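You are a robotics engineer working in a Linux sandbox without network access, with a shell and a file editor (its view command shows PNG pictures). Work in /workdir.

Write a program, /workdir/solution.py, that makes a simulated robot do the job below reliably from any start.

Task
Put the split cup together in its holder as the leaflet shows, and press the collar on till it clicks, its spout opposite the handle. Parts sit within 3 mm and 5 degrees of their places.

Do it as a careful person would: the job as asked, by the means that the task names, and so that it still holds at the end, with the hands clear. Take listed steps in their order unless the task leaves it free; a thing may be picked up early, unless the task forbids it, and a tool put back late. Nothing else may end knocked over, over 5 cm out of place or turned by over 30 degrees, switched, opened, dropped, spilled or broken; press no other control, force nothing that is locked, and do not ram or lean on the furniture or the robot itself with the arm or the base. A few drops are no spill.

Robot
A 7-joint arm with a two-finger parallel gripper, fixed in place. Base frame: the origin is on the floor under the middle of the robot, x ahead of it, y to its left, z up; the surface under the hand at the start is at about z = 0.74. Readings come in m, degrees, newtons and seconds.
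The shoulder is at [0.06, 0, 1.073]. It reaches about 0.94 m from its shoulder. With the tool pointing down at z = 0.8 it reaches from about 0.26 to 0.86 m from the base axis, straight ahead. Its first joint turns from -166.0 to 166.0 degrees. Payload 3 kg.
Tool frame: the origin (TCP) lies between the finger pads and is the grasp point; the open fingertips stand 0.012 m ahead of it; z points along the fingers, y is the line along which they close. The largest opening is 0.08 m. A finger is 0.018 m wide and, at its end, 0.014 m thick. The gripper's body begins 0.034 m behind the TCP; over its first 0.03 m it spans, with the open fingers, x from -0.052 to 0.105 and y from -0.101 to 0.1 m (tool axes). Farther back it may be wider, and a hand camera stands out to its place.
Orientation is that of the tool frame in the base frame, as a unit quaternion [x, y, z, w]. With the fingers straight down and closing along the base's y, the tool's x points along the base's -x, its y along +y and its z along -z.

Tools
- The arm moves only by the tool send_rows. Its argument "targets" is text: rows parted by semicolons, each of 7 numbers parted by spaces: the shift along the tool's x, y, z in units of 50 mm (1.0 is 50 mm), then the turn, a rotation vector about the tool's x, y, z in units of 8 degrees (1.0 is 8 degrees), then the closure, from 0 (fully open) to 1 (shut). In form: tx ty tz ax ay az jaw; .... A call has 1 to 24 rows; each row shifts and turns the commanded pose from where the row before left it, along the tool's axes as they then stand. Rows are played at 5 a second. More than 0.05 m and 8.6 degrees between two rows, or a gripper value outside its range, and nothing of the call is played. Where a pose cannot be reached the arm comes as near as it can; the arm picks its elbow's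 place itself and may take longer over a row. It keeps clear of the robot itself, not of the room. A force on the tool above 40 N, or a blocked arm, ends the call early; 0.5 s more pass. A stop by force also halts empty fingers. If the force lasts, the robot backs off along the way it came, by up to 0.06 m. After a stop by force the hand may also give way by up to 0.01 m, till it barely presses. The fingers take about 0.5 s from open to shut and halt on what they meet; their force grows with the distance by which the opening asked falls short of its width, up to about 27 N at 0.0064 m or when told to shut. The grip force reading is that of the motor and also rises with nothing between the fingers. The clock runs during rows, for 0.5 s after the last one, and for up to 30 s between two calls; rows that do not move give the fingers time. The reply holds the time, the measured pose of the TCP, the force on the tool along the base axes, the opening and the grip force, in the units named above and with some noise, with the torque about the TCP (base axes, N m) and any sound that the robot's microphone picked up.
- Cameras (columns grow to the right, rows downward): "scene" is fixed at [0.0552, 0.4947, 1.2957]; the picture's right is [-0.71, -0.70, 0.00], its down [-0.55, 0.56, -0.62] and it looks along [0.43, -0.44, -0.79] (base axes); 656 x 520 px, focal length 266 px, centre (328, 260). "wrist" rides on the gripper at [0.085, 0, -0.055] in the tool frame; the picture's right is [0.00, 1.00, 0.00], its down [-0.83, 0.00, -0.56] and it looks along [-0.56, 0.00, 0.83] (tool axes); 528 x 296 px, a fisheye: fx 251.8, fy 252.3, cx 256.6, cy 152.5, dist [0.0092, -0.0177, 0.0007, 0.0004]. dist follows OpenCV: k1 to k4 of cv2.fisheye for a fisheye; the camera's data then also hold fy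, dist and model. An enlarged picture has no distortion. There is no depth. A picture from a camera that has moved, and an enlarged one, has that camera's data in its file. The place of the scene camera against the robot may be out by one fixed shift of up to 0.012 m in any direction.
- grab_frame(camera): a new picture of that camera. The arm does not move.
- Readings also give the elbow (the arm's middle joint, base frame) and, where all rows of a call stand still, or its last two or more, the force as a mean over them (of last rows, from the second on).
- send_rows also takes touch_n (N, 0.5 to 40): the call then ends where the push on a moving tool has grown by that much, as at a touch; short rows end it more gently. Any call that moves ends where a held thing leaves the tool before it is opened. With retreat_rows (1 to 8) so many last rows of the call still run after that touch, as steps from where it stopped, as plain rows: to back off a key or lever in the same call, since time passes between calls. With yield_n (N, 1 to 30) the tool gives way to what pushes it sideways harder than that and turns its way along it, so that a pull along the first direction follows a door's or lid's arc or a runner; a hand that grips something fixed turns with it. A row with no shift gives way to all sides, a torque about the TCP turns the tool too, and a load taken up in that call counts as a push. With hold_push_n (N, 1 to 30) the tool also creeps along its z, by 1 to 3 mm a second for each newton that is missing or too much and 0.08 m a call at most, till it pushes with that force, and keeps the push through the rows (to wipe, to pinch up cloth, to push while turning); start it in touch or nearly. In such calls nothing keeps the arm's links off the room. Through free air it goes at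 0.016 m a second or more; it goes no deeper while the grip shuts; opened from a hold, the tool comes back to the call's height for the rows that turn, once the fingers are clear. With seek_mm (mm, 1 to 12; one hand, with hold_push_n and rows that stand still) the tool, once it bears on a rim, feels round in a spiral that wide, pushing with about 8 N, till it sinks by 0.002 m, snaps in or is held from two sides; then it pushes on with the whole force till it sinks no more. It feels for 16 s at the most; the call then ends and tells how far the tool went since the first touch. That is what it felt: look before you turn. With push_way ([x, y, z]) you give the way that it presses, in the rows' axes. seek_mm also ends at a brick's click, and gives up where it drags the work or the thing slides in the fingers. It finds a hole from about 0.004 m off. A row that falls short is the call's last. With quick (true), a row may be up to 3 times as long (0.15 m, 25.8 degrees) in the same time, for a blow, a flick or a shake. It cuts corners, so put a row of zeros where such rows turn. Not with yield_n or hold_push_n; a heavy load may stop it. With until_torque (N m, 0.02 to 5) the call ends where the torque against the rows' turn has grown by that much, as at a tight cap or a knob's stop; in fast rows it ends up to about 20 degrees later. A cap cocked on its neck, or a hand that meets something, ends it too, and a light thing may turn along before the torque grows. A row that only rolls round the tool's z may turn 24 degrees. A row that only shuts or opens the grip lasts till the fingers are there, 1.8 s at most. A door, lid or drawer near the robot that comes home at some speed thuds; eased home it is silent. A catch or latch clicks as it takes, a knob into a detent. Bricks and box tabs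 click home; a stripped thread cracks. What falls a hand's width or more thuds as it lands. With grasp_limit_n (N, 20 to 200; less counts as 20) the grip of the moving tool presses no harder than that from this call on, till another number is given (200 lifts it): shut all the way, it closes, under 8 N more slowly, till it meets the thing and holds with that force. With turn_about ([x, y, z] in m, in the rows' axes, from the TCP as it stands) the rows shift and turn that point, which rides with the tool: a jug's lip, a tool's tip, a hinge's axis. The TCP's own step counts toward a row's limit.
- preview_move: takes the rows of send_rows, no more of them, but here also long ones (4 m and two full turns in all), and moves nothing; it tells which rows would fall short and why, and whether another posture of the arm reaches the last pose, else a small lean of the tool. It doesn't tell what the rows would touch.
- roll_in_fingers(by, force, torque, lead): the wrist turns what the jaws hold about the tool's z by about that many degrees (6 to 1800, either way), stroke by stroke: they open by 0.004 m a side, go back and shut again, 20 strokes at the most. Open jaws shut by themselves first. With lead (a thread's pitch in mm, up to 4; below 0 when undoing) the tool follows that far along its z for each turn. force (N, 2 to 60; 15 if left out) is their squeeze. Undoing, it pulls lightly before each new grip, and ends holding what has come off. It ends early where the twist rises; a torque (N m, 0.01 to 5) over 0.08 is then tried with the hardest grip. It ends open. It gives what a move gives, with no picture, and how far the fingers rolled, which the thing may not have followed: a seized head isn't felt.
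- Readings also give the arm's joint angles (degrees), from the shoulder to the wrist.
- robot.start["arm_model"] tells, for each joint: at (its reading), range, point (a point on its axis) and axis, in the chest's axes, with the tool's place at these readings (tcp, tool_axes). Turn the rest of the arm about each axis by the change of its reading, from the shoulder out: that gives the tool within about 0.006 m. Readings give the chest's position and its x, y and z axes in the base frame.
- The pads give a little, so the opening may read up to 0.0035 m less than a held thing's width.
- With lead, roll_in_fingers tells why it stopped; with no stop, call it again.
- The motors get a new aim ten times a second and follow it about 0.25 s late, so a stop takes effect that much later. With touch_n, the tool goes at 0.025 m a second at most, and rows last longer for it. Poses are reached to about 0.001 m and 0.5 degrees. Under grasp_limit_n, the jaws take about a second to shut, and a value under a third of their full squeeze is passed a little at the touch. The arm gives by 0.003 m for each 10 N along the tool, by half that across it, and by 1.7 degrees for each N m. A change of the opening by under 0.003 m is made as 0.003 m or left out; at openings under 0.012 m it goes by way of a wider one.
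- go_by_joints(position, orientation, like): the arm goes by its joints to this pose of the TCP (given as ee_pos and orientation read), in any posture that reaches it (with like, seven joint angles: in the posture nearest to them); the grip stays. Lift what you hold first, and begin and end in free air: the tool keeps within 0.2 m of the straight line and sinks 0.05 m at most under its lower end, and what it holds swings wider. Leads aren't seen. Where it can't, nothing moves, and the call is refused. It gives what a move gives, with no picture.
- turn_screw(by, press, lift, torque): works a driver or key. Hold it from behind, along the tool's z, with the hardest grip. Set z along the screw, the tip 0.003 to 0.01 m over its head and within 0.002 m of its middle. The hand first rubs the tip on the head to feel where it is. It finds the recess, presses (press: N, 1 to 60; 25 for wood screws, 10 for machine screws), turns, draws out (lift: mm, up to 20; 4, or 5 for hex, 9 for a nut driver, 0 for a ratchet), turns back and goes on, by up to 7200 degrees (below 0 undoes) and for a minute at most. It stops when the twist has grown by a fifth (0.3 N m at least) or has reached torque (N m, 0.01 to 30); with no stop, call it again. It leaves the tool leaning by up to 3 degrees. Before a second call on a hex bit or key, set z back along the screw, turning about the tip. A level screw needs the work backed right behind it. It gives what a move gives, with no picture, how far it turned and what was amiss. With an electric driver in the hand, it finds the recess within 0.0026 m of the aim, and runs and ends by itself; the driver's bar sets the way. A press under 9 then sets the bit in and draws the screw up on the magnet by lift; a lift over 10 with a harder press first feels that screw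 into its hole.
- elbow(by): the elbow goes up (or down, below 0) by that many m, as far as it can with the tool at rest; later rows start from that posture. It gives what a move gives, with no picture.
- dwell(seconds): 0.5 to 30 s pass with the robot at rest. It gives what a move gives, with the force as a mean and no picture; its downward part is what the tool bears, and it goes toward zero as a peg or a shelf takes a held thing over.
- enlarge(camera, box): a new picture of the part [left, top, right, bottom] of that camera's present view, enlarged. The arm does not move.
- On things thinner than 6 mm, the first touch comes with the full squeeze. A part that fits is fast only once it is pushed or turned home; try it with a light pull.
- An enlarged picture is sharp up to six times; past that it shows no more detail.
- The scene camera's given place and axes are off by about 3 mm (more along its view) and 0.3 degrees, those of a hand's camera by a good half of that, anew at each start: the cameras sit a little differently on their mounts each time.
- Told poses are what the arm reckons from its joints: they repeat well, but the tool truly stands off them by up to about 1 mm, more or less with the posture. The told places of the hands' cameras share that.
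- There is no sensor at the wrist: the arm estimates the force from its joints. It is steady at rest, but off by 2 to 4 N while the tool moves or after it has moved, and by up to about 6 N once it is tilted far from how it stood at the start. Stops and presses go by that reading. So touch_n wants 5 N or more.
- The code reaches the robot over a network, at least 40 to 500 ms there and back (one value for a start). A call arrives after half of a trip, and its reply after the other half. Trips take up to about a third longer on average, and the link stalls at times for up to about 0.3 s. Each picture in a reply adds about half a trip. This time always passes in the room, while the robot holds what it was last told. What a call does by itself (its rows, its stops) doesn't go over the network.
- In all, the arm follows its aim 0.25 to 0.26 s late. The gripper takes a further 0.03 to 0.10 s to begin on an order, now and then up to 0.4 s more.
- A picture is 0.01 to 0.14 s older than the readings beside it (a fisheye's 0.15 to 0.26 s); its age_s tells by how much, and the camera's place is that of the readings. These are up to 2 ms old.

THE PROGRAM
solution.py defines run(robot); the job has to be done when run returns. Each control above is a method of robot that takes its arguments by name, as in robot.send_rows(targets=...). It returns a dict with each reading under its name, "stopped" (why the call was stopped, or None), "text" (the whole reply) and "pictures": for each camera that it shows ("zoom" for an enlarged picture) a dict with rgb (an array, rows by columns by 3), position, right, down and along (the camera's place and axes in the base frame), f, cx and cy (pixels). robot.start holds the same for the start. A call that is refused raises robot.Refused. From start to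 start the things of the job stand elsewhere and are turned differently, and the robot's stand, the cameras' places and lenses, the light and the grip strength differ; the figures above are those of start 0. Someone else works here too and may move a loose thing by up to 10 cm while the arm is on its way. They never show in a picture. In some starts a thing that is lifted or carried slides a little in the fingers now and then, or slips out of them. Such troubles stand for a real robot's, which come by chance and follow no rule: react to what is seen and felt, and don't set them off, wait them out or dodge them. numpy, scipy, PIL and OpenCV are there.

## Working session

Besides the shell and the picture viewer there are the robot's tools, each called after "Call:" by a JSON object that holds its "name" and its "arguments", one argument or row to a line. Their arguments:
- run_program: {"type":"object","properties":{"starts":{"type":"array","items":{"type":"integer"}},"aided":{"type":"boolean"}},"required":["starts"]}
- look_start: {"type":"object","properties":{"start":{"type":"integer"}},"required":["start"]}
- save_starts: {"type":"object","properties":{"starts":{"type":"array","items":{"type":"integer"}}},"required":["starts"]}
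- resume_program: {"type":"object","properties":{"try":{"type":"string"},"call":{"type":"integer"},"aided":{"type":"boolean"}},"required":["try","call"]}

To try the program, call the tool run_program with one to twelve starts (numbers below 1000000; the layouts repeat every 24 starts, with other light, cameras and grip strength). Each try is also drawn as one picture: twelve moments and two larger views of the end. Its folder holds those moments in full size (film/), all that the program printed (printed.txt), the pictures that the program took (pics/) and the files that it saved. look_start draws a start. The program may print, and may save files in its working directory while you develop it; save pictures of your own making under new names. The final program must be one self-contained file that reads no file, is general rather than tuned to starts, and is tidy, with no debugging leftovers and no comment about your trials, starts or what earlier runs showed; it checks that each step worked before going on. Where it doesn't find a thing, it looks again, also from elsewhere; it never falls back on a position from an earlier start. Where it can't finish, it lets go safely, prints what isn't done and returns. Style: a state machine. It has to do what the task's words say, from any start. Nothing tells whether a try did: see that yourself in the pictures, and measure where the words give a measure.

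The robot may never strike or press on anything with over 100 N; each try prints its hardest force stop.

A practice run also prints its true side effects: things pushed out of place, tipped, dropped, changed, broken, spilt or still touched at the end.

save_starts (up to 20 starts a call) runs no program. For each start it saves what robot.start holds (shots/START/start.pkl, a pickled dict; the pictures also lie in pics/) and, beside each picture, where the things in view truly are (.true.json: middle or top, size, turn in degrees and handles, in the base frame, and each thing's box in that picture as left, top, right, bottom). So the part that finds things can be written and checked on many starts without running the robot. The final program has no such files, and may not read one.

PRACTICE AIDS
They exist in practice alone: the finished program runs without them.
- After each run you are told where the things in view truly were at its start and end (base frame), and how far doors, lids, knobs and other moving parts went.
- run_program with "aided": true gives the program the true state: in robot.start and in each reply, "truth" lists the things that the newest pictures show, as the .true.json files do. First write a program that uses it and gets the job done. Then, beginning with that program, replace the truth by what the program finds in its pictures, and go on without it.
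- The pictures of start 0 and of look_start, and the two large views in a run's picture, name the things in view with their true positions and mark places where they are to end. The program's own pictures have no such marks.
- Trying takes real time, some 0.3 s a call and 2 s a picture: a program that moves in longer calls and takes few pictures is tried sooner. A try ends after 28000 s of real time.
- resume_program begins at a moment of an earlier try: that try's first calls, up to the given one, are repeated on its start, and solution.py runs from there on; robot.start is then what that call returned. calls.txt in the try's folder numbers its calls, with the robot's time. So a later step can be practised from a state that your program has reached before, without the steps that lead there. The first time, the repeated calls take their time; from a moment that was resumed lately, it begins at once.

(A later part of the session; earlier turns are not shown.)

```bash
cd /workdir && cp -r src src_v9
```

```text
(no output)
```

Call:
{"name": "run_program", "arguments": {
  "starts": [445,446,447,448,449,450,451,452,453,454,455,456]
}}

```text
start 445: the program ran to its end; ended at 360 s after 221 calls; force stops 0; side effects: none; picture: runs/099_start445/film.png
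truly, at the start (base frame, m): short divider middle [0.045, 0.707, 0.775], turned -35.0 degrees; medium divider middle [-0.01, 0.629, 0.775], turned -35.0 degrees; long divider middle [0.064, 0.734, 0.775], turned -35.0 degrees; medium divider middle [0.027, 0.681, 0.775], turned -35.0 degrees; short divider middle [0.009, 0.655, 0.775], turned -35.0 degrees; slide-in handle middle [0.373, 0.599, 0.756], turned 9.0 degrees; spout collar middle [0.38, 0.712, 0.752], turned -2.0 degrees; pouring strainer middle [-0.195, 0.577, 0.757], turned 0.0 degrees; slotted block middle [0.027, 0.681, 0.751], turned -35.0 degrees
truly, at the end (base frame, m): short divider middle [0.205, 0.772, 0.779], turned 0.0 degrees; medium divider middle [0.205, 0.72, 0.779], turned 0.0 degrees; long divider middle [0.205, 0.738, 0.779], turned 0.0 degrees; medium divider middle [0.205, 0.754, 0.779], turned 0.0 degrees; short divider middle [0.205, 0.704, 0.779], turned 0.0 degrees; slide-in handle middle [0.282, 0.738, 0.782], turned 0.0 degrees; spout collar middle [0.201, 0.738, 0.812], turned -1.0 degrees; split cup body middle [0.209, 0.738, 0.777], turned 0.0 degrees; slotted block middle [0.028, 0.682, 0.751], turned -35.0 degrees; split cup leaflet middle [0.163, 0.996, 0.873], turned 5.0 degrees
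Done: the dividers and the handle are in their seats, and the collar has clicked. END t360 calls 221

start 446: the program ran to its end; ended at 362 s after 223 calls; force stops 0; side effects: none; picture: runs/099_start446/film.png
truly, at the start (base frame, m): short divider middle [0.413, 0.507, 0.775], turned -35.0 degrees; medium divider middle [0.359, 0.428, 0.775], turned -35.0 degrees; long divider middle [0.432, 0.533, 0.775], turned -35.0 degrees; medium divider middle [0.395, 0.481, 0.775], turned -35.0 degrees; short divider middle [0.377, 0.454, 0.775], turned -35.0 degrees; slide-in handle middle [0.341, 0.303, 0.756], turned -21.0 degrees; spout collar middle [0.614, 0.205, 0.752], turned 178.0 degrees; split cup body middle [0.528, 0.373, 0.777], turned -45.0 degrees; slotted block middle [0.395, 0.481, 0.751], turned -35.0 degrees; split cup leaflet middle [0.703, 0.573, 0.873], turned -50.0 degrees
truly, at the end (base frame, m): short divider middle [0.549, 0.401, 0.779], turned 135.0 degrees; medium divider middle [0.537, 0.388, 0.779], turned 135.0 degrees; long divider middle [0.525, 0.376, 0.779], turned 135.0 degrees; medium divider middle [0.513, 0.364, 0.779], turned 136.0 degrees; short divider middle [0.501, 0.353, 0.779], turned 135.0 degrees; slide-in handle middle [0.58, 0.322, 0.782], turned -45.0 degrees; spout collar middle [0.522, 0.379, 0.812], turned -45.0 degrees; split cup body middle [0.528, 0.374, 0.777], turned -45.0 degrees; slotted block middle [0.396, 0.481, 0.751], turned -35.0 degrees; split cup leaflet middle [0.703, 0.573, 0.873], turned -50.0 degrees
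Done: the dividers and the handle are in their seats, and the collar has clicked. END t362 calls 223

start 447: the program ran to its end; ended at 306 s after 205 calls; force stops 0; side effects: none; picture: runs/099_start447/film.png
truly, at the start (base frame, m): short divider middle [0.532, 0.596, 0.775], turned -8.0 degrees; medium divider middle [0.52, 0.5, 0.775], turned -8.0 degrees; long divider middle [0.536, 0.627, 0.775], turned -8.0 degrees; medium divider middle [0.528, 0.564, 0.775], turned -8.0 degrees; short divider middle [0.524, 0.532, 0.775], turned -8.0 degrees; slide-in handle middle [0.705, 0.483, 0.756], turned 159.0 degrees; spout collar middle [0.681, 0.2, 0.752], turned -39.0 degrees; split cup body middle [0.634, 0.409, 0.777], turned -45.0 degrees; slotted block middle [0.528, 0.564, 0.751], turned -8.0 degrees; pouring strainer middle [0.235, 0.581, 0.757], turned -45.0 degrees
truly, at the end (base frame, m): short divider middle [0.655, 0.435, 0.779], turned 135.0 degrees; medium divider middle [0.643, 0.424, 0.779], turned 135.0 degrees; long divider middle [0.631, 0.412, 0.779], turned 135.0 degrees; medium divider middle [0.619, 0.4, 0.779], turned 135.0 degrees; short divider middle [0.607, 0.388, 0.779], turned 135.0 degrees; slide-in handle middle [0.685, 0.357, 0.782], turned -45.0 degrees; spout collar middle [0.628, 0.415, 0.812], turned -46.0 degrees; split cup body middle [0.634, 0.409, 0.777], turned -45.0 degrees; slotted block middle [0.528, 0.564, 0.751], turned -8.0 degrees; split cup leaflet middle [0.828, 0.571, 0.873], turned -43.0 degrees
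Done: the dividers and the handle are in their seats, and the collar has clicked. END t306 calls 205

start 448: the program ran to its end; ended at 376 s after 201 calls; force stops 0; side effects: none; picture: runs/099_start448/film.png
truly, at the start (base frame, m): short divider middle [0.797, 0.129, 0.775], turned -96.0 degrees; medium divider middle [0.702, 0.139, 0.775], turned -96.0 degrees; long divider middle [0.829, 0.125, 0.775], turned -96.0 degrees; medium divider middle [0.765, 0.132, 0.775], turned -96.0 degrees; short divider middle [0.733, 0.135, 0.775], turned -96.0 degrees; slide-in handle middle [0.603, 0.112, 0.756], turned 52.0 degrees; spout collar middle [0.883, -0.226, 0.752], turned 66.0 degrees
truly, at the end (base frame, m): short divider middle [0.753, -0.055, 0.779], turned -90.0 degrees; medium divider middle [0.804, -0.056, 0.779], turned -90.0 degrees; long divider middle [0.788, -0.055, 0.779], turned -90.0 degrees; medium divider middle [0.77, -0.055, 0.779], turned -90.0 degrees; short divider middle [0.821, -0.055, 0.779], turned -90.0 degrees; slide-in handle middle [0.787, -0.132, 0.782], turned -90.0 degrees; spout collar middle [0.787, -0.051, 0.812], turned -91.0 degrees; split cup body middle [0.787, -0.059, 0.777], turned -90.0 degrees; slotted block middle [0.765, 0.132, 0.751], turned -96.0 degrees; split cup leaflet middle [1.085, -0.062, 0.873], turned -93.0 degrees
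Done: the dividers and the handle are in their seats, and the collar has clicked. END t375 calls 201

start 449: the program ran to its end; ended at 320 s after 200 calls; force stops 0; side effects: none; picture: runs/099_start449/film.png
truly, at the start (base frame, m): short divider middle [0.375, 0.523, 0.775], turned -46.0 degrees; medium divider middle [0.306, 0.456, 0.775], turned -46.0 degrees; long divider middle [0.398, 0.545, 0.775], turned -46.0 degrees; medium divider middle [0.352, 0.501, 0.775], turned -46.0 degrees; short divider middle [0.329, 0.478, 0.775], turned -46.0 degrees; slide-in handle middle [0.539, 0.519, 0.756], turned 96.0 degrees; spout collar middle [0.606, 0.3, 0.752], turned -104.0 degrees; split cup body middle [0.492, 0.409, 0.777], turned -45.0 degrees; slotted block middle [0.352, 0.501, 0.751], turned -46.0 degrees; pouring strainer middle [0.093, 0.581, 0.757], turned -45.0 degrees
truly, at the end (base frame, m): short divider middle [0.514, 0.435, 0.779], turned -46.0 degrees; medium divider middle [0.502, 0.423, 0.779], turned -45.0 degrees; long divider middle [0.489, 0.412, 0.779], turned -45.0 degrees; medium divider middle [0.477, 0.4, 0.779], turned -45.0 degrees; short divider middle [0.466, 0.388, 0.779], turned -46.0 degrees; slide-in handle middle [0.544, 0.357, 0.782], turned -45.0 degrees; spout collar middle [0.487, 0.414, 0.812], turned -45.0 degrees; split cup body middle [0.493, 0.409, 0.777], turned -45.0 degrees; slotted block middle [0.352, 0.501, 0.751], turned -46.0 degrees; split cup leaflet middle [0.717, 0.67, 0.873], turned -46.0 degrees
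Done: the dividers and the handle are in their seats, and the collar has clicked. END t320 calls 200

start 450: the program ran to its end; ended at 366 s after 201 calls; force stops 0; side effects: none; picture: runs/099_start450/film.png
truly, at the start (base frame, m): short divider middle [0.429, 0.51, 0.775], turned -15.0 degrees; medium divider middle [0.404, 0.417, 0.775], turned -15.0 degrees; long divider middle [0.437, 0.541, 0.775], turned -15.0 degrees; medium divider middle [0.42, 0.479, 0.775], turned -15.0 degrees; short divider middle [0.412, 0.448, 0.775], turned -15.0 degrees; slide-in handle middle [0.501, 0.218, 0.756], turned 145.0 degrees; spout collar middle [0.728, 0.251, 0.752], turned -94.0 degrees; pouring strainer middle [0.2, 0.546, 0.757], turned -45.0 degrees; drip tray middle [0.323, 0.67, 0.747], turned -45.0 degrees; slotted block middle [0.42, 0.479, 0.751], turned -15.0 degrees; small white canvas middle [0.093, 0.751, 0.748], turned -45.0 degrees; cork block middle [0.2, 0.857, 0.75], turned -45.0 degrees
truly, at the end (base frame, m): short divider middle [0.62, 0.4, 0.779], turned 136.0 degrees; medium divider middle [0.607, 0.389, 0.779], turned 136.0 degrees; long divider middle [0.596, 0.376, 0.779], turned 136.0 degrees; medium divider middle [0.584, 0.364, 0.779], turned 136.0 degrees; short divider middle [0.573, 0.352, 0.779], turned 136.0 degrees; slide-in handle middle [0.651, 0.323, 0.782], turned -44.0 degrees; spout collar middle [0.593, 0.379, 0.812], turned -45.0 degrees; split cup body middle [0.599, 0.374, 0.777], turned -44.0 degrees; slotted block middle [0.42, 0.478, 0.751], turned -15.0 degrees; split cup leaflet middle [0.807, 0.531, 0.873], turned -39.0 degrees
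Done: the dividers and the handle are in their seats, and the collar has clicked. END t366 calls 201

start 451: the program ran to its end; ended at 357 s after 200 calls; force stops 0; side effects: none; picture: runs/099_start451/film.png
truly, at the start (base frame, m): short divider middle [0.435, 0.555, 0.775], turned -34.0 degrees; medium divider middle [0.382, 0.475, 0.775], turned -34.0 degrees; long divider middle [0.452, 0.582, 0.775], turned -34.0 degrees; medium divider middle [0.417, 0.529, 0.775], turned -34.0 degrees; short divider middle [0.399, 0.502, 0.775], turned -34.0 degrees; slide-in handle middle [0.528, 0.128, 0.756], turned -60.0 degrees; spout collar middle [0.672, 0.242, 0.752], turned 77.0 degrees; slotted block middle [0.417, 0.529, 0.751], turned -34.0 degrees; split cup body middle [0.528, 0.373, 0.777], turned -45.0 degrees; pouring strainer middle [0.129, 0.546, 0.757], turned -45.0 degrees; drip tray middle [0.252, 0.67, 0.747], turned -45.0 degrees; split cup leaflet middle [0.71, 0.588, 0.873], turned -38.0 degrees
truly, at the end (base frame, m): short divider middle [0.549, 0.401, 0.779], turned 135.0 degrees; medium divider middle [0.536, 0.389, 0.779], turned 135.0 degrees; long divider middle [0.524, 0.377, 0.779], turned 136.0 degrees; medium divider middle [0.513, 0.365, 0.779], turned 136.0 degrees; short divider middle [0.501, 0.352, 0.779], turned 135.0 degrees; slide-in handle middle [0.579, 0.323, 0.782], turned -45.0 degrees; spout collar middle [0.522, 0.38, 0.812], turned -45.0 degrees; split cup body middle [0.528, 0.374, 0.777], turned -45.0 degrees; slotted block middle [0.418, 0.529, 0.751], turned -34.0 degrees; split cup leaflet middle [0.71, 0.588, 0.873], turned -38.0 degrees
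Done: the dividers and the handle are in their seats, and the collar has clicked. END t357 calls 200

start 452: the program ran to its end; ended at 415 s after 218 calls; force stops 0; side effects: none; picture: runs/099_start452/film.png
truly, at the start (base frame, m): short divider middle [-0.006, 0.709, 0.775], turned 6.0 degrees; medium divider middle [0.004, 0.613, 0.775], turned 6.0 degrees; long divider middle [-0.01, 0.741, 0.775], turned 6.0 degrees; medium divider middle [-0.003, 0.677, 0.775], turned 6.0 degrees; short divider middle [0.001, 0.645, 0.775], turned 6.0 degrees; slide-in handle middle [0.183, 0.517, 0.756], turned 23.0 degrees; spout collar middle [0.322, 0.69, 0.752], turned 166.0 degrees; slotted block middle [-0.003, 0.677, 0.751], turned 6.0 degrees; pouring strainer middle [-0.245, 0.527, 0.757], turned 0.0 degrees; split cup body middle [0.159, 0.687, 0.777], turned 0.0 degrees; drip tray middle [-0.245, 0.702, 0.747], turned 0.0 degrees
truly, at the end (base frame, m): short divider middle [0.155, 0.722, 0.779], turned 180.0 degrees; medium divider middle [0.156, 0.705, 0.779], turned 180.0 degrees; long divider middle [0.154, 0.688, 0.779], turned 180.0 degrees; medium divider middle [0.155, 0.671, 0.779], turned -180.0 degrees; short divider middle [0.155, 0.654, 0.779], turned 180.0 degrees; slide-in handle middle [0.232, 0.688, 0.782], turned 0.0 degrees; spout collar middle [0.151, 0.688, 0.812], turned 0.0 degrees; split cup body middle [0.159, 0.688, 0.777], turned 0.0 degrees; slotted block middle [-0.003, 0.677, 0.751], turned 6.0 degrees; split cup leaflet middle [0.172, 0.963, 0.873], turned 14.0 degrees
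Done: the dividers and the handle are in their seats, and the collar has clicked. END t415 calls 218

start 453: the program ran to its end; ended at 336 s after 191 calls; force stops 0; side effects: none; picture: runs/099_start453/film.png
truly, at the start (base frame, m): short divider middle [0.403, 0.579, 0.775], turned -43.0 degrees; medium divider middle [0.337, 0.51, 0.775], turned -43.0 degrees; long divider middle [0.425, 0.603, 0.775], turned -43.0 degrees; medium divider middle [0.381, 0.556, 0.775], turned -43.0 degrees; short divider middle [0.359, 0.533, 0.775], turned -43.0 degrees; slide-in handle middle [0.375, 0.36, 0.756], turned -123.0 degrees; spout collar middle [0.66, 0.295, 0.752], turned -150.0 degrees; slotted block middle [0.381, 0.556, 0.751], turned -43.0 degrees; pouring strainer middle [0.093, 0.581, 0.757], turned -45.0 degrees; split cup body middle [0.492, 0.408, 0.777], turned -45.0 degrees; drip tray middle [0.217, 0.705, 0.747], turned -45.0 degrees
truly, at the end (base frame, m): short divider middle [0.514, 0.436, 0.779], turned -45.0 degrees; medium divider middle [0.502, 0.424, 0.779], turned -45.0 degrees; long divider middle [0.49, 0.412, 0.779], turned -45.0 degrees; medium divider middle [0.478, 0.4, 0.779], turned -45.0 degrees; short divider middle [0.465, 0.388, 0.779], turned -45.0 degrees; slide-in handle middle [0.544, 0.358, 0.782], turned -45.0 degrees; spout collar middle [0.486, 0.415, 0.812], turned -45.0 degrees; split cup body middle [0.492, 0.409, 0.777], turned -45.0 degrees; slotted block middle [0.381, 0.556, 0.751], turned -43.0 degrees; split cup leaflet middle [0.675, 0.604, 0.873], turned -53.0 degrees
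Done: the dividers and the handle are in their seats, and the collar has clicked. END t336 calls 191

start 454: the program ran to its end; ended at 375 s after 206 calls; force stops 0; side effects: none; picture: runs/099_start454/film.png
truly, at the start (base frame, m): short divider middle [0.382, 0.447, 0.775], turned -21.0 degrees; medium divider middle [0.349, 0.357, 0.775], turned -21.0 degrees; long divider middle [0.394, 0.477, 0.775], turned -21.0 degrees; medium divider middle [0.371, 0.417, 0.775], turned -21.0 degrees; short divider middle [0.36, 0.387, 0.775], turned -21.0 degrees; slide-in handle middle [0.468, 0.209, 0.756], turned -5.0 degrees; spout collar middle [0.633, 0.244, 0.752], turned 60.0 degrees; pouring strainer middle [0.129, 0.546, 0.757], turned -45.0 degrees; small white canvas middle [0.023, 0.751, 0.748], turned -45.0 degrees; drip tray middle [0.253, 0.67, 0.747], turned -45.0 degrees; slotted block middle [0.371, 0.417, 0.751], turned -21.0 degrees
truly, at the end (base frame, m): short divider middle [0.549, 0.401, 0.779], turned 136.0 degrees; medium divider middle [0.537, 0.388, 0.779], turned 136.0 degrees; long divider middle [0.525, 0.376, 0.779], turned 136.0 degrees; medium divider middle [0.513, 0.364, 0.779], turned 136.0 degrees; short divider middle [0.501, 0.352, 0.779], turned 136.0 degrees; slide-in handle middle [0.58, 0.323, 0.782], turned -44.0 degrees; spout collar middle [0.522, 0.379, 0.812], turned -44.0 degrees; split cup body middle [0.528, 0.374, 0.777], turned -44.0 degrees; slotted block middle [0.371, 0.418, 0.751], turned -21.0 degrees; split cup leaflet middle [0.744, 0.549, 0.873], turned -31.0 degrees
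Done: the dividers and the handle are in their seats, and the collar has clicked. END t375 calls 206

start 455: the program ran to its end; ended at 591 s after 269 calls; force stops 0; side effects: none; picture: runs/099_start455/film.png
truly, at the start (base frame, m): short divider middle [0.019, 0.709, 0.775], turned 29.0 degrees; medium divider middle [0.065, 0.624, 0.775], turned 29.0 degrees; long divider middle [0.004, 0.737, 0.775], turned 29.0 degrees; medium divider middle [0.035, 0.681, 0.775], turned 29.0 degrees; short divider middle [0.05, 0.653, 0.775], turned 29.0 degrees; slide-in handle middle [0.393, 0.503, 0.756], turned -64.0 degrees; spout collar middle [0.376, 0.697, 0.752], turned -161.0 degrees
truly, at the end (base frame, m): short divider middle [0.205, 0.671, 0.779], turned -179.0 degrees; medium divider middle [0.204, 0.655, 0.779], turned -180.0 degrees; long divider middle [0.205, 0.637, 0.779], turned -179.0 degrees; medium divider middle [0.204, 0.621, 0.779], turned -179.0 degrees; short divider middle [0.206, 0.603, 0.779], turned -179.0 degrees; slide-in handle middle [0.282, 0.639, 0.782], turned 1.0 degrees; spout collar middle [0.201, 0.637, 0.812], turned 0.0 degrees; split cup body middle [0.209, 0.638, 0.777], turned 1.0 degrees; slotted block middle [0.035, 0.681, 0.751], turned 29.0 degrees; split cup leaflet middle [0.184, 0.934, 0.873], turned -5.0 degrees
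Done: the dividers and the handle are in their seats, and the collar has clicked. END t591 calls 269

start 456: the program ran to its end; ended at 378 s after 195 calls; force stops 0; side effects: none; picture: runs/099_start456/film.png
truly, at the start (base frame, m): short divider middle [0.355, 0.499, 0.775], turned -53.0 degrees; medium divider middle [0.279, 0.44, 0.775], turned -53.0 degrees; long divider middle [0.381, 0.518, 0.775], turned -53.0 degrees; medium divider middle [0.33, 0.479, 0.775], turned -53.0 degrees; short divider middle [0.304, 0.46, 0.775], turned -53.0 degrees; slide-in handle middle [0.503, 0.245, 0.756], turned -30.0 degrees; spout collar middle [0.593, 0.287, 0.752], turned -47.0 degrees; split cup body middle [0.457, 0.373, 0.777], turned -45.0 degrees; slotted block middle [0.33, 0.479, 0.751], turned -53.0 degrees; split cup leaflet middle [0.648, 0.547, 0.873], turned -39.0 degrees
truly, at the end (base frame, m): short divider middle [0.431, 0.352, 0.779], turned -45.0 degrees; medium divider middle [0.467, 0.388, 0.779], turned -45.0 degrees; long divider middle [0.454, 0.377, 0.779], turned -45.0 degrees; medium divider middle [0.442, 0.364, 0.779], turned -45.0 degrees; short divider middle [0.478, 0.401, 0.779], turned -45.0 degrees; slide-in handle middle [0.508, 0.322, 0.782], turned -45.0 degrees; spout collar middle [0.451, 0.379, 0.812], turned -45.0 degrees; split cup body middle [0.457, 0.374, 0.777], turned -45.0 degrees; slotted block middle [0.331, 0.48, 0.751], turned -53.0 degrees; split cup leaflet middle [0.648, 0.547, 0.873], turned -39.0 degrees
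Done: the dividers and the handle are in their seats, and the collar has clicked. END t378 calls 195
```

```bash
cd /workdir && python3 dev/sum.py 099 | cut -c1-420
```

```text
445 OK t360  med:faglAI.faaglAI. col:faglAIAIAI.P. | han/lift#143 slid -15.1 | col/insert#175 jam [0.3, -0.6, -1.2] | col/insert#185 jam [0.0, -0.5, -0.9]
446 OK t362  col:faglBf?aglAI.P. | col/lift#171 slid -6.6
447 OK t306 
448 OK t375 
449 OK t320  han:fafaglAI. | han/approach#136 OFF [-5.3, -9.0, -10.0, 1.8, -0.8, -0.3] [43.6, 80.5, 31.0, 34.3, -40. | han/find#138 OFF [4.9, 8.8, 9.7, -1.7, 0.8, 0.0] [43.3, 79.4, 31.4, 35.2, -39.7, 37
450 OK t366 
451 OK t357  col:faaglAI.P.
452 OK t415  han:fagbfaglAI. | sho/lift#124 slid -9.6
453 OK t336  sho:faglAI.faglAR.H. | sho/align#122 STOP stopped in row 8: the held thing left the tool; the commanded pos
454 OK t375  sho:faglAIR.faglAI. col:faglAIAI.P. | sho/lift#94 slid -8.2 | sho/insert#101 STOP stopped in row 6: the held thing left the tool; the commanded pos | col/insert#178 jam [-0.2, 0.6, -0.3] | col/align#182 slid -6.9
455 OK t591  han:fagbfaglAR.f?ZD?ZVS?aglAI. | med/lift#69 slid -13.7 | han/align#156 HEARD thud [-0.3, 1.0, -0.5] | han/align#156 STOP stopped in row 7: the held thing left the tool; the commanded pos | han/salvage#184 touch [-0.1, -0.1, -4.0] [0.6, 1.3, 2.9]
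456 OK t378  | han/align#144 sup 0.53
```

Call:
{"name": "run_program", "arguments": {
  "starts": [457,458,459,460,461,462,463,464,465,466,467,468]
}}

```text
start 457: the program ran to its end; ended at 488 s after 231 calls; force stops 0; side effects: none; picture: runs/100_start457/film.png
truly, at the start (base frame, m): short divider middle [0.018, 0.774, 0.775], turned -9.0 degrees; medium divider middle [0.003, 0.679, 0.775], turned -9.0 degrees; long divider middle [0.023, 0.805, 0.775], turned -9.0 degrees; medium divider middle [0.013, 0.742, 0.775], turned -9.0 degrees; short divider middle [0.008, 0.711, 0.775], turned -9.0 degrees; slide-in handle middle [0.329, 0.603, 0.756], turned 172.0 degrees; spout collar middle [0.383, 0.771, 0.752], turned -176.0 degrees; split cup body middle [0.209, 0.787, 0.777], turned 0.0 degrees
truly, at the end (base frame, m): short divider middle [0.207, 0.754, 0.779], turned 1.0 degrees; medium divider middle [0.204, 0.804, 0.779], turned 1.0 degrees; long divider middle [0.205, 0.788, 0.779], turned 1.0 degrees; medium divider middle [0.206, 0.77, 0.779], turned 1.0 degrees; short divider middle [0.205, 0.821, 0.779], turned 2.0 degrees; slide-in handle middle [0.282, 0.79, 0.782], turned 1.0 degrees; spout collar middle [0.201, 0.787, 0.812], turned 2.0 degrees; split cup body middle [0.21, 0.788, 0.777], turned 1.0 degrees; split cup leaflet middle [0.215, 1.03, 0.873], turned 15.0 degrees; slotted block middle [0.013, 0.743, 0.751], turned -9.0 degrees
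Done: the dividers and the handle are in their seats, and the collar has clicked. END t488 calls 231

start 458: the program ran to its end; ended at 373 s after 193 calls; force stops 0; side effects: none; picture: runs/100_start458/film.png
truly, at the start (base frame, m): short divider middle [0.521, 0.583, 0.775], turned -17.0 degrees; medium divider middle [0.492, 0.491, 0.775], turned -17.0 degrees; long divider middle [0.53, 0.613, 0.775], turned -17.0 degrees; medium divider middle [0.511, 0.552, 0.775], turned -17.0 degrees; short divider middle [0.502, 0.522, 0.775], turned -17.0 degrees; slide-in handle middle [0.617, 0.28, 0.756], turned 173.0 degrees; spout collar middle [0.788, 0.325, 0.752], turned -160.0 degrees
truly, at the end (base frame, m): short divider middle [0.642, 0.423, 0.779], turned 135.0 degrees; medium divider middle [0.678, 0.46, 0.779], turned 135.0 degrees; long divider middle [0.666, 0.447, 0.779], turned 135.0 degrees; medium divider middle [0.655, 0.435, 0.779], turned 135.0 degrees; short divider middle [0.69, 0.472, 0.779], turned 135.0 degrees; slide-in handle middle [0.721, 0.393, 0.782], turned -45.0 degrees; spout collar middle [0.663, 0.45, 0.812], turned -44.0 degrees; split cup body middle [0.669, 0.444, 0.777], turned -45.0 degrees; slotted block middle [0.511, 0.553, 0.751], turned -17.0 degrees; split cup leaflet middle [0.852, 0.645, 0.873], turned -62.0 degrees
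Done: the dividers and the handle are in their seats, and the collar has clicked. END t373 calls 193

start 459: the program ran to its end; ended at 327 s after 193 calls; force stops 0; side effects: none; picture: runs/100_start459/film.png
truly, at the start (base frame, m): short divider middle [0.44, 0.585, 0.775], turned -22.0 degrees; medium divider middle [0.403, 0.497, 0.775], turned -22.0 degrees; long divider middle [0.452, 0.615, 0.775], turned -22.0 degrees; medium divider middle [0.428, 0.556, 0.775], turned -22.0 degrees; short divider middle [0.416, 0.526, 0.775], turned -22.0 degrees; slide-in handle middle [0.516, 0.192, 0.756], turned -122.0 degrees; spout collar middle [0.707, 0.307, 0.752], turned -117.0 degrees; split cup body middle [0.563, 0.408, 0.777], turned -45.0 degrees
truly, at the end (base frame, m): short divider middle [0.585, 0.436, 0.779], turned 135.0 degrees; medium divider middle [0.573, 0.424, 0.779], turned 135.0 degrees; long divider middle [0.561, 0.412, 0.779], turned 135.0 degrees; medium divider middle [0.549, 0.4, 0.779], turned 136.0 degrees; short divider middle [0.537, 0.387, 0.779], turned 136.0 degrees; slide-in handle middle [0.615, 0.358, 0.782], turned -45.0 degrees; spout collar middle [0.558, 0.415, 0.812], turned -45.0 degrees; split cup body middle [0.564, 0.409, 0.777], turned -45.0 degrees; split cup leaflet middle [0.713, 0.598, 0.873], turned -41.0 degrees; slotted block middle [0.428, 0.557, 0.751], turned -22.0 degrees
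Done: the dividers and the handle are in their seats, and the collar has clicked. END t327 calls 193

start 460: the program ran to its end; ended at 458 s after 231 calls; force stops 0; side effects: none; picture: runs/100_start460/film.png
truly, at the start (base frame, m): short divider middle [0.025, 0.758, 0.775], turned 1.0 degrees; medium divider middle [0.026, 0.662, 0.775], turned 1.0 degrees; long divider middle [0.024, 0.79, 0.775], turned 1.0 degrees; medium divider middle [0.025, 0.726, 0.775], turned 1.0 degrees; short divider middle [0.025, 0.694, 0.775], turned 1.0 degrees; slide-in handle middle [0.106, 0.517, 0.756], turned -70.0 degrees; spout collar middle [0.227, 0.536, 0.752], turned -2.0 degrees; split cup body middle [0.209, 0.687, 0.777], turned 0.0 degrees; pouring strainer middle [-0.195, 0.527, 0.757], turned 0.0 degrees; slotted block middle [0.025, 0.726, 0.751], turned 1.0 degrees
truly, at the end (base frame, m): short divider middle [0.205, 0.653, 0.779], turned -179.0 degrees; medium divider middle [0.205, 0.704, 0.779], turned -180.0 degrees; long divider middle [0.205, 0.687, 0.779], turned -180.0 degrees; medium divider middle [0.205, 0.67, 0.779], turned -180.0 degrees; short divider middle [0.205, 0.722, 0.779], turned -180.0 degrees; slide-in handle middle [0.282, 0.688, 0.782], turned 0.0 degrees; spout collar middle [0.201, 0.687, 0.812], turned 0.0 degrees; split cup body middle [0.209, 0.688, 0.777], turned 0.0 degrees; slotted block middle [0.025, 0.726, 0.751], turned 1.0 degrees; split cup leaflet middle [0.19, 0.961, 0.873], turned 8.0 degrees
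Done: the dividers and the handle are in their seats, and the collar has clicked. END t457 calls 231

start 461: the program ran to its end; ended at 618 s after 334 calls; force stops 1, the hardest at 40 N; side effects: none; picture: runs/100_start461/film.png
truly, at the start (base frame, m): short divider middle [0.003, 0.524, 0.775], turned 0.0 degrees; medium divider middle [0.003, 0.428, 0.775], turned 0.0 degrees; long divider middle [0.004, 0.556, 0.775], turned 0.0 degrees; medium divider middle [0.003, 0.492, 0.775], turned 0.0 degrees; short divider middle [0.003, 0.46, 0.775], turned 0.0 degrees; slide-in handle middle [0.198, 0.479, 0.756], turned 177.0 degrees; spout collar middle [0.36, 0.595, 0.752], turned 44.0 degrees; split cup body middle [0.159, 0.587, 0.777], turned 0.0 degrees; slotted block middle [0.003, 0.492, 0.751], turned 0.0 degrees; split cup leaflet middle [0.158, 0.872, 0.873], turned -9.0 degrees
truly, at the end (base frame, m): short divider middle [0.155, 0.621, 0.779], turned 0.0 degrees; medium divider middle [0.154, 0.605, 0.779], turned 0.0 degrees; long divider middle [0.154, 0.587, 0.779], turned 180.0 degrees; medium divider middle [0.155, 0.571, 0.779], turned 0.0 degrees; short divider middle [0.155, 0.553, 0.779], turned 0.0 degrees; slide-in handle middle [0.231, 0.587, 0.782], turned 0.0 degrees; spout collar middle [0.15, 0.587, 0.812], turned 0.0 degrees; split cup body middle [0.159, 0.587, 0.777], turned 0.0 degrees; slotted block middle [0.003, 0.493, 0.751], turned 0.0 degrees; split cup leaflet middle [0.158, 0.872, 0.873], turned -9.0 degrees
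Done: the dividers and the handle are in their seats, and the collar has clicked. END t618 calls 334

start 462: the program ran to its end; ended at 312 s after 196 calls; force stops 0; side effects: none; picture: runs/100_start462/film.png
truly, at the start (base frame, m): short divider middle [0.499, 0.544, 0.775], turned -38.0 degrees; medium divider middle [0.44, 0.469, 0.775], turned -38.0 degrees; long divider middle [0.519, 0.569, 0.775], turned -38.0 degrees; medium divider middle [0.479, 0.519, 0.775], turned -38.0 degrees; short divider middle [0.459, 0.494, 0.775], turned -38.0 degrees; slide-in handle middle [0.738, 0.199, 0.756], turned -117.0 degrees; spout collar middle [0.801, 0.318, 0.752], turned -158.0 degrees; pouring strainer middle [0.27, 0.617, 0.757], turned -45.0 degrees; slotted block middle [0.479, 0.519, 0.751], turned -38.0 degrees; drip tray middle [0.394, 0.74, 0.747], turned -45.0 degrees
truly, at the end (base frame, m): short divider middle [0.643, 0.423, 0.779], turned 135.0 degrees; medium divider middle [0.679, 0.459, 0.779], turned 135.0 degrees; long divider middle [0.667, 0.447, 0.779], turned 135.0 degrees; medium divider middle [0.655, 0.435, 0.779], turned 135.0 degrees; short divider middle [0.691, 0.471, 0.779], turned 135.0 degrees; slide-in handle middle [0.721, 0.393, 0.782], turned -45.0 degrees; spout collar middle [0.664, 0.45, 0.812], turned -45.0 degrees; split cup body middle [0.669, 0.444, 0.777], turned -45.0 degrees; slotted block middle [0.48, 0.52, 0.751], turned -38.0 degrees; split cup leaflet middle [0.867, 0.635, 0.873], turned -45.0 degrees
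Done: the dividers and the handle are in their seats, and the collar has clicked. END t312 calls 196

start 463: the program ran to its end; ended at 287 s after 199 calls; force stops 0; side effects: none; picture: runs/100_start463/film.png
truly, at the start (base frame, m): short divider middle [0.466, 0.462, 0.775], turned -80.0 degrees; medium divider middle [0.372, 0.445, 0.775], turned -80.0 degrees; long divider middle [0.498, 0.468, 0.775], turned -80.0 degrees; medium divider middle [0.435, 0.457, 0.775], turned -80.0 degrees; short divider middle [0.403, 0.451, 0.775], turned -80.0 degrees; slide-in handle middle [0.419, 0.151, 0.756], turned -106.0 degrees; spout collar middle [0.586, 0.122, 0.752], turned 61.0 degrees
truly, at the end (base frame, m): short divider middle [0.501, 0.282, 0.779], turned -45.0 degrees; medium divider middle [0.537, 0.318, 0.779], turned -45.0 degrees; long divider middle [0.525, 0.306, 0.779], turned -45.0 degrees; medium divider middle [0.513, 0.293, 0.779], turned -44.0 degrees; short divider middle [0.548, 0.33, 0.779], turned -45.0 degrees; slide-in handle middle [0.58, 0.252, 0.782], turned -44.0 degrees; spout collar middle [0.522, 0.309, 0.812], turned -45.0 degrees; split cup body middle [0.528, 0.303, 0.777], turned -44.0 degrees; slotted block middle [0.434, 0.457, 0.751], turned -80.0 degrees; split cup leaflet middle [0.713, 0.512, 0.873], turned -54.0 degrees
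Done: the dividers and the handle are in their seats, and the collar has clicked. END t287 calls 199

start 464: the program ran to its end; ended at 298 s after 202 calls; force stops 0; side effects: none; picture: runs/100_start464/film.png
truly, at the start (base frame, m): short divider middle [-0.009, 0.803, 0.775], turned -4.0 degrees; medium divider middle [-0.017, 0.707, 0.775], turned -4.0 degrees; long divider middle [-0.007, 0.835, 0.775], turned -4.0 degrees; medium divider middle [-0.012, 0.771, 0.775], turned -4.0 degrees; short divider middle [-0.014, 0.739, 0.775], turned -4.0 degrees; slide-in handle middle [0.35, 0.597, 0.756], turned -129.0 degrees; spout collar middle [0.34, 0.723, 0.752], turned -3.0 degrees
truly, at the end (base frame, m): short divider middle [0.155, 0.772, 0.779], turned 1.0 degrees; medium divider middle [0.156, 0.755, 0.779], turned 1.0 degrees; long divider middle [0.155, 0.738, 0.779], turned -179.0 degrees; medium divider middle [0.156, 0.72, 0.779], turned 1.0 degrees; short divider middle [0.155, 0.704, 0.779], turned 0.0 degrees; slide-in handle middle [0.232, 0.739, 0.782], turned 1.0 degrees; spout collar middle [0.151, 0.738, 0.812], turned 1.0 degrees; split cup body middle [0.159, 0.738, 0.777], turned 1.0 degrees; slotted block middle [-0.011, 0.781, 0.751], turned -5.0 degrees; split cup leaflet middle [0.13, 1.007, 0.873], turned 1.0 degrees
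Done: the dividers and the handle are in their seats, and the collar has clicked. END t298 calls 202

start 465: the program ran to its end; ended at 273 s after 192 calls; force stops 0; side effects: none; picture: runs/100_start465/film.png
truly, at the start (base frame, m): short divider middle [0.549, 0.558, 0.775], turned -80.0 degrees; medium divider middle [0.454, 0.542, 0.775], turned -80.0 degrees; long divider middle [0.58, 0.564, 0.775], turned -80.0 degrees; medium divider middle [0.517, 0.553, 0.775], turned -80.0 degrees; short divider middle [0.486, 0.547, 0.775], turned -80.0 degrees; slide-in handle middle [0.495, 0.366, 0.756], turned 91.0 degrees; spout collar middle [0.663, 0.202, 0.752], turned -26.0 degrees; split cup body middle [0.634, 0.408, 0.777], turned -45.0 degrees; slotted block middle [0.517, 0.553, 0.751], turned -80.0 degrees; pouring strainer middle [0.235, 0.581, 0.757], turned -45.0 degrees
truly, at the end (base frame, m): short divider middle [0.607, 0.387, 0.779], turned -44.0 degrees; medium divider middle [0.643, 0.423, 0.779], turned -44.0 degrees; long divider middle [0.631, 0.412, 0.779], turned -44.0 degrees; medium divider middle [0.62, 0.399, 0.779], turned -44.0 degrees; short divider middle [0.655, 0.436, 0.779], turned -44.0 degrees; slide-in handle middle [0.686, 0.358, 0.782], turned -44.0 degrees; spout collar middle [0.628, 0.415, 0.812], turned -45.0 degrees; split cup body middle [0.634, 0.409, 0.777], turned -44.0 degrees; slotted block middle [0.517, 0.553, 0.751], turned -80.0 degrees; split cup leaflet middle [0.83, 0.575, 0.873], turned -35.0 degrees
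Done: the dividers and the handle are in their seats, and the collar has clicked. END t273 calls 192

start 466: the program ran to its end; ended at 369 s after 234 calls; force stops 0; side effects: none; picture: runs/100_start466/film.png
truly, at the start (base frame, m): short divider middle [0.092, 0.677, 0.775], turned 3.0 degrees; medium divider middle [0.096, 0.581, 0.775], turned 3.0 degrees; long divider middle [0.09, 0.708, 0.775], turned 3.0 degrees; medium divider middle [0.093, 0.645, 0.775], turned 3.0 degrees; short divider middle [0.095, 0.613, 0.775], turned 3.0 degrees; slide-in handle middle [0.405, 0.606, 0.756], turned -99.0 degrees; spout collar middle [0.437, 0.707, 0.752], turned 180.0 degrees; split cup body middle [0.259, 0.737, 0.777], turned 0.0 degrees
truly, at the end (base frame, m): short divider middle [0.254, 0.704, 0.779], turned -179.0 degrees; medium divider middle [0.256, 0.755, 0.779], turned -179.0 degrees; long divider middle [0.255, 0.737, 0.779], turned -179.0 degrees; medium divider middle [0.255, 0.721, 0.779], turned -179.0 degrees; short divider middle [0.254, 0.772, 0.779], turned -179.0 degrees; slide-in handle middle [0.332, 0.739, 0.782], turned 1.0 degrees; spout collar middle [0.251, 0.738, 0.812], turned 0.0 degrees; split cup body middle [0.259, 0.738, 0.777], turned 1.0 degrees; split cup leaflet middle [0.226, 0.955, 0.873], turned 12.0 degrees; slotted block middle [0.094, 0.641, 0.751], turned 4.0 degrees
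Done: the dividers and the handle are in their seats, and the collar has clicked. END t369 calls 234

start 467: the program ran to its end; ended at 349 s after 197 calls; force stops 0; side effects: none; picture: runs/100_start467/film.png
truly, at the start (base frame, m): short divider middle [0.345, 0.526, 0.775], turned -10.0 degrees; medium divider middle [0.329, 0.431, 0.775], turned -10.0 degrees; long divider middle [0.351, 0.557, 0.775], turned -10.0 degrees; medium divider middle [0.34, 0.494, 0.775], turned -10.0 degrees; short divider middle [0.335, 0.463, 0.775], turned -10.0 degrees; slide-in handle middle [0.571, 0.271, 0.756], turned -83.0 degrees; spout collar middle [0.688, 0.353, 0.752], turned 135.0 degrees; split cup body middle [0.528, 0.444, 0.777], turned -45.0 degrees; slotted block middle [0.34, 0.494, 0.751], turned -10.0 degrees
truly, at the end (base frame, m): short divider middle [0.501, 0.423, 0.779], turned 136.0 degrees; medium divider middle [0.537, 0.459, 0.779], turned 135.0 degrees; long divider middle [0.526, 0.447, 0.779], turned 136.0 degrees; medium divider middle [0.514, 0.435, 0.779], turned 136.0 degrees; short divider middle [0.549, 0.472, 0.779], turned 136.0 degrees; slide-in handle middle [0.58, 0.394, 0.782], turned -44.0 degrees; spout collar middle [0.522, 0.45, 0.812], turned -44.0 degrees; split cup body middle [0.528, 0.444, 0.777], turned -44.0 degrees; slotted block middle [0.34, 0.495, 0.751], turned -10.0 degrees; split cup leaflet middle [0.75, 0.63, 0.873], turned -55.0 degrees
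Done: the dividers and the handle are in their seats, and the collar has clicked. END t349 calls 197

start 468: the program ran to its end; ended at 366 s after 197 calls; force stops 0; side effects: none; picture: runs/100_start468/film.png
truly, at the start (base frame, m): short divider middle [0.118, 0.65, 0.775], turned 2.0 degrees; medium divider middle [0.121, 0.554, 0.775], turned 2.0 degrees; long divider middle [0.117, 0.682, 0.775], turned 2.0 degrees; medium divider middle [0.119, 0.618, 0.775], turned 2.0 degrees; short divider middle [0.12, 0.586, 0.775], turned 2.0 degrees; slide-in handle middle [0.286, 0.488, 0.756], turned 20.0 degrees; spout collar middle [0.442, 0.605, 0.752], turned -4.0 degrees; split cup body middle [0.259, 0.637, 0.777], turned 0.0 degrees
truly, at the end (base frame, m): short divider middle [0.254, 0.672, 0.779], turned -178.0 degrees; medium divider middle [0.255, 0.655, 0.779], turned -179.0 degrees; long divider middle [0.255, 0.637, 0.779], turned -179.0 degrees; medium divider middle [0.256, 0.621, 0.779], turned -178.0 degrees; short divider middle [0.256, 0.604, 0.779], turned -179.0 degrees; slide-in handle middle [0.332, 0.64, 0.782], turned 1.0 degrees; spout collar middle [0.251, 0.637, 0.812], turned 3.0 degrees; split cup body middle [0.259, 0.638, 0.777], turned 1.0 degrees; slotted block middle [0.119, 0.621, 0.751], turned 2.0 degrees; split cup leaflet middle [0.225, 0.908, 0.873], turned 13.0 degrees
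Done: the dividers and the handle are in their seats, and the collar has clicked. END t366 calls 197
```

```bash
cd /workdir && python3 dev/sum.py 100 | cut -c1-520; grep -n -B14 -A8 "passed its limit" runs/100_start461/out.txt | cut -c1-220
```

```text
457 OK t488  han:faglAI.H. col:fa?ZVS?aglAI.P.
458 OK t373 
459 OK t327 
460 OK t457  lon:sG.fagbfagbfaglAI. col:fagbfaglAI.P. | lon/grasp#19 touch [0.1, 0.4, -14.2] [2.1, 0.2, 1.2] | lon/grasp#29 touch [0.2, -1.6, -2.6] [1.1, 1.6, -0.6] | col/grasp#188 touch [0.5, -0.2, -11.4] [1.2, -2.0, 7.5]
461 OK t618  lon:sG.faglAR.f?Zf?ZVbf?ZD?ZVSCbf?ZD?ZVSCUlAI. | lon/align#26 STOP stopped in row 3: the held thing left the tool; the commanded pos | lon/salvage#144 touch [0.0, -0.1, -26.0] [0.8, -0.4, 1.1] | lon/salvage#179 touch [-0.6, -0.5, -4.2] [0.8, -1.2, 2.2] | lon/scoop#192 STOP stopped in row 2: the force on the tool passed its limit at 40 N  | lon/back_off#199 OFF [0.8, -5.5, 8.0, 0.8, 0.3, 0.1] [56.2, 64.3, 28.3, 56.8, -5.6, 96. | lon/salvage#228 touch [-0.2, -0.4, -4.1] [-0.4, -0.9, 2.4]
462 OK t312 
463 OK t287 
464 OK t298  lon:sG.fagbfaglAI.
465 OK t273  | han/align#143 slid -2.9
466 OK t369  sho:faglAI.faglBf?faglAI. | med/lift#47 slid -10.8 | sho/lift#120 slid -23.8 | han/lift#175 sup 0.38
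467 OK t349  | med/lift#46 slid -12.5
468 OK t366 
106-search long divider #151 t250 Q [41.4, 49.5, 60.4, 110.2, -54.1, 54.8, -44.2]
107-   sight t90 n1 [16.0, 605.0, 741.0] 173.0 0.86
108-size_up long divider #161 t270
109-   plan [20.0, 10.0, 29.0] w 0.058 tilt 0.0 goal [167.0, 599.0, 810.0]
110-drag long divider #162 t270
111-   OFF [0.6, 0.1, 3.3, 0.1, 0.0, 0.0] [93.2, 34.9, 4.1, 102.0, -3.3, 43.1, 98.8]
112-search long divider #169 t301
113-   sight t91 n179 [-13.0, 659.0, 741.0] -7.0 0.85
114-size_up long divider #178 t317
115-   plan [0.0, 10.0, 29.0] w 0.058 tilt 0.0 goal [167.0, 599.0, 810.0]
116-salvage long divider #179 t317
117-   touch [-0.6, -0.5, -4.2] [0.8, -1.2, 2.2]
118-set_down long divider #185 t338
119-scoop long divider #192 t350
120:   STOP stopped in row 2: the force on the tool passed its limit at 40 N (the readings are from after the stop); the commanded pose is now the measured one [0.1937, 0.6278, 0.8254] [-1.4, -1.5, 21.9]
121-back_off long divider #199 t361
122-   OFF [0.8, -5.5, 8.0, 0.8, 0.3, 0.1] [56.2, 64.3, 28.3, 56.8, -5.6, 96.2, -56.2]
123-find long divider #202 t365
124-search long divider #202 t365
125-   sight t93 n3 [258.0, 656.0, 741.0] 128.0 0.89
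126-size_up long divider #211 t382 Q [28.9, 43.5, 50.8, 98.3, -39.3, 57.5, -78.8]
127-   plan [50.0, 5.0, 29.0] w 0.058 tilt 36.0 goal [167.0, 599.0, 810.0]
128-drag long divider #212 t382 Q [28.9, 43.5, 50.8, 98.3, -39.3, 57.5, -78.8]
```

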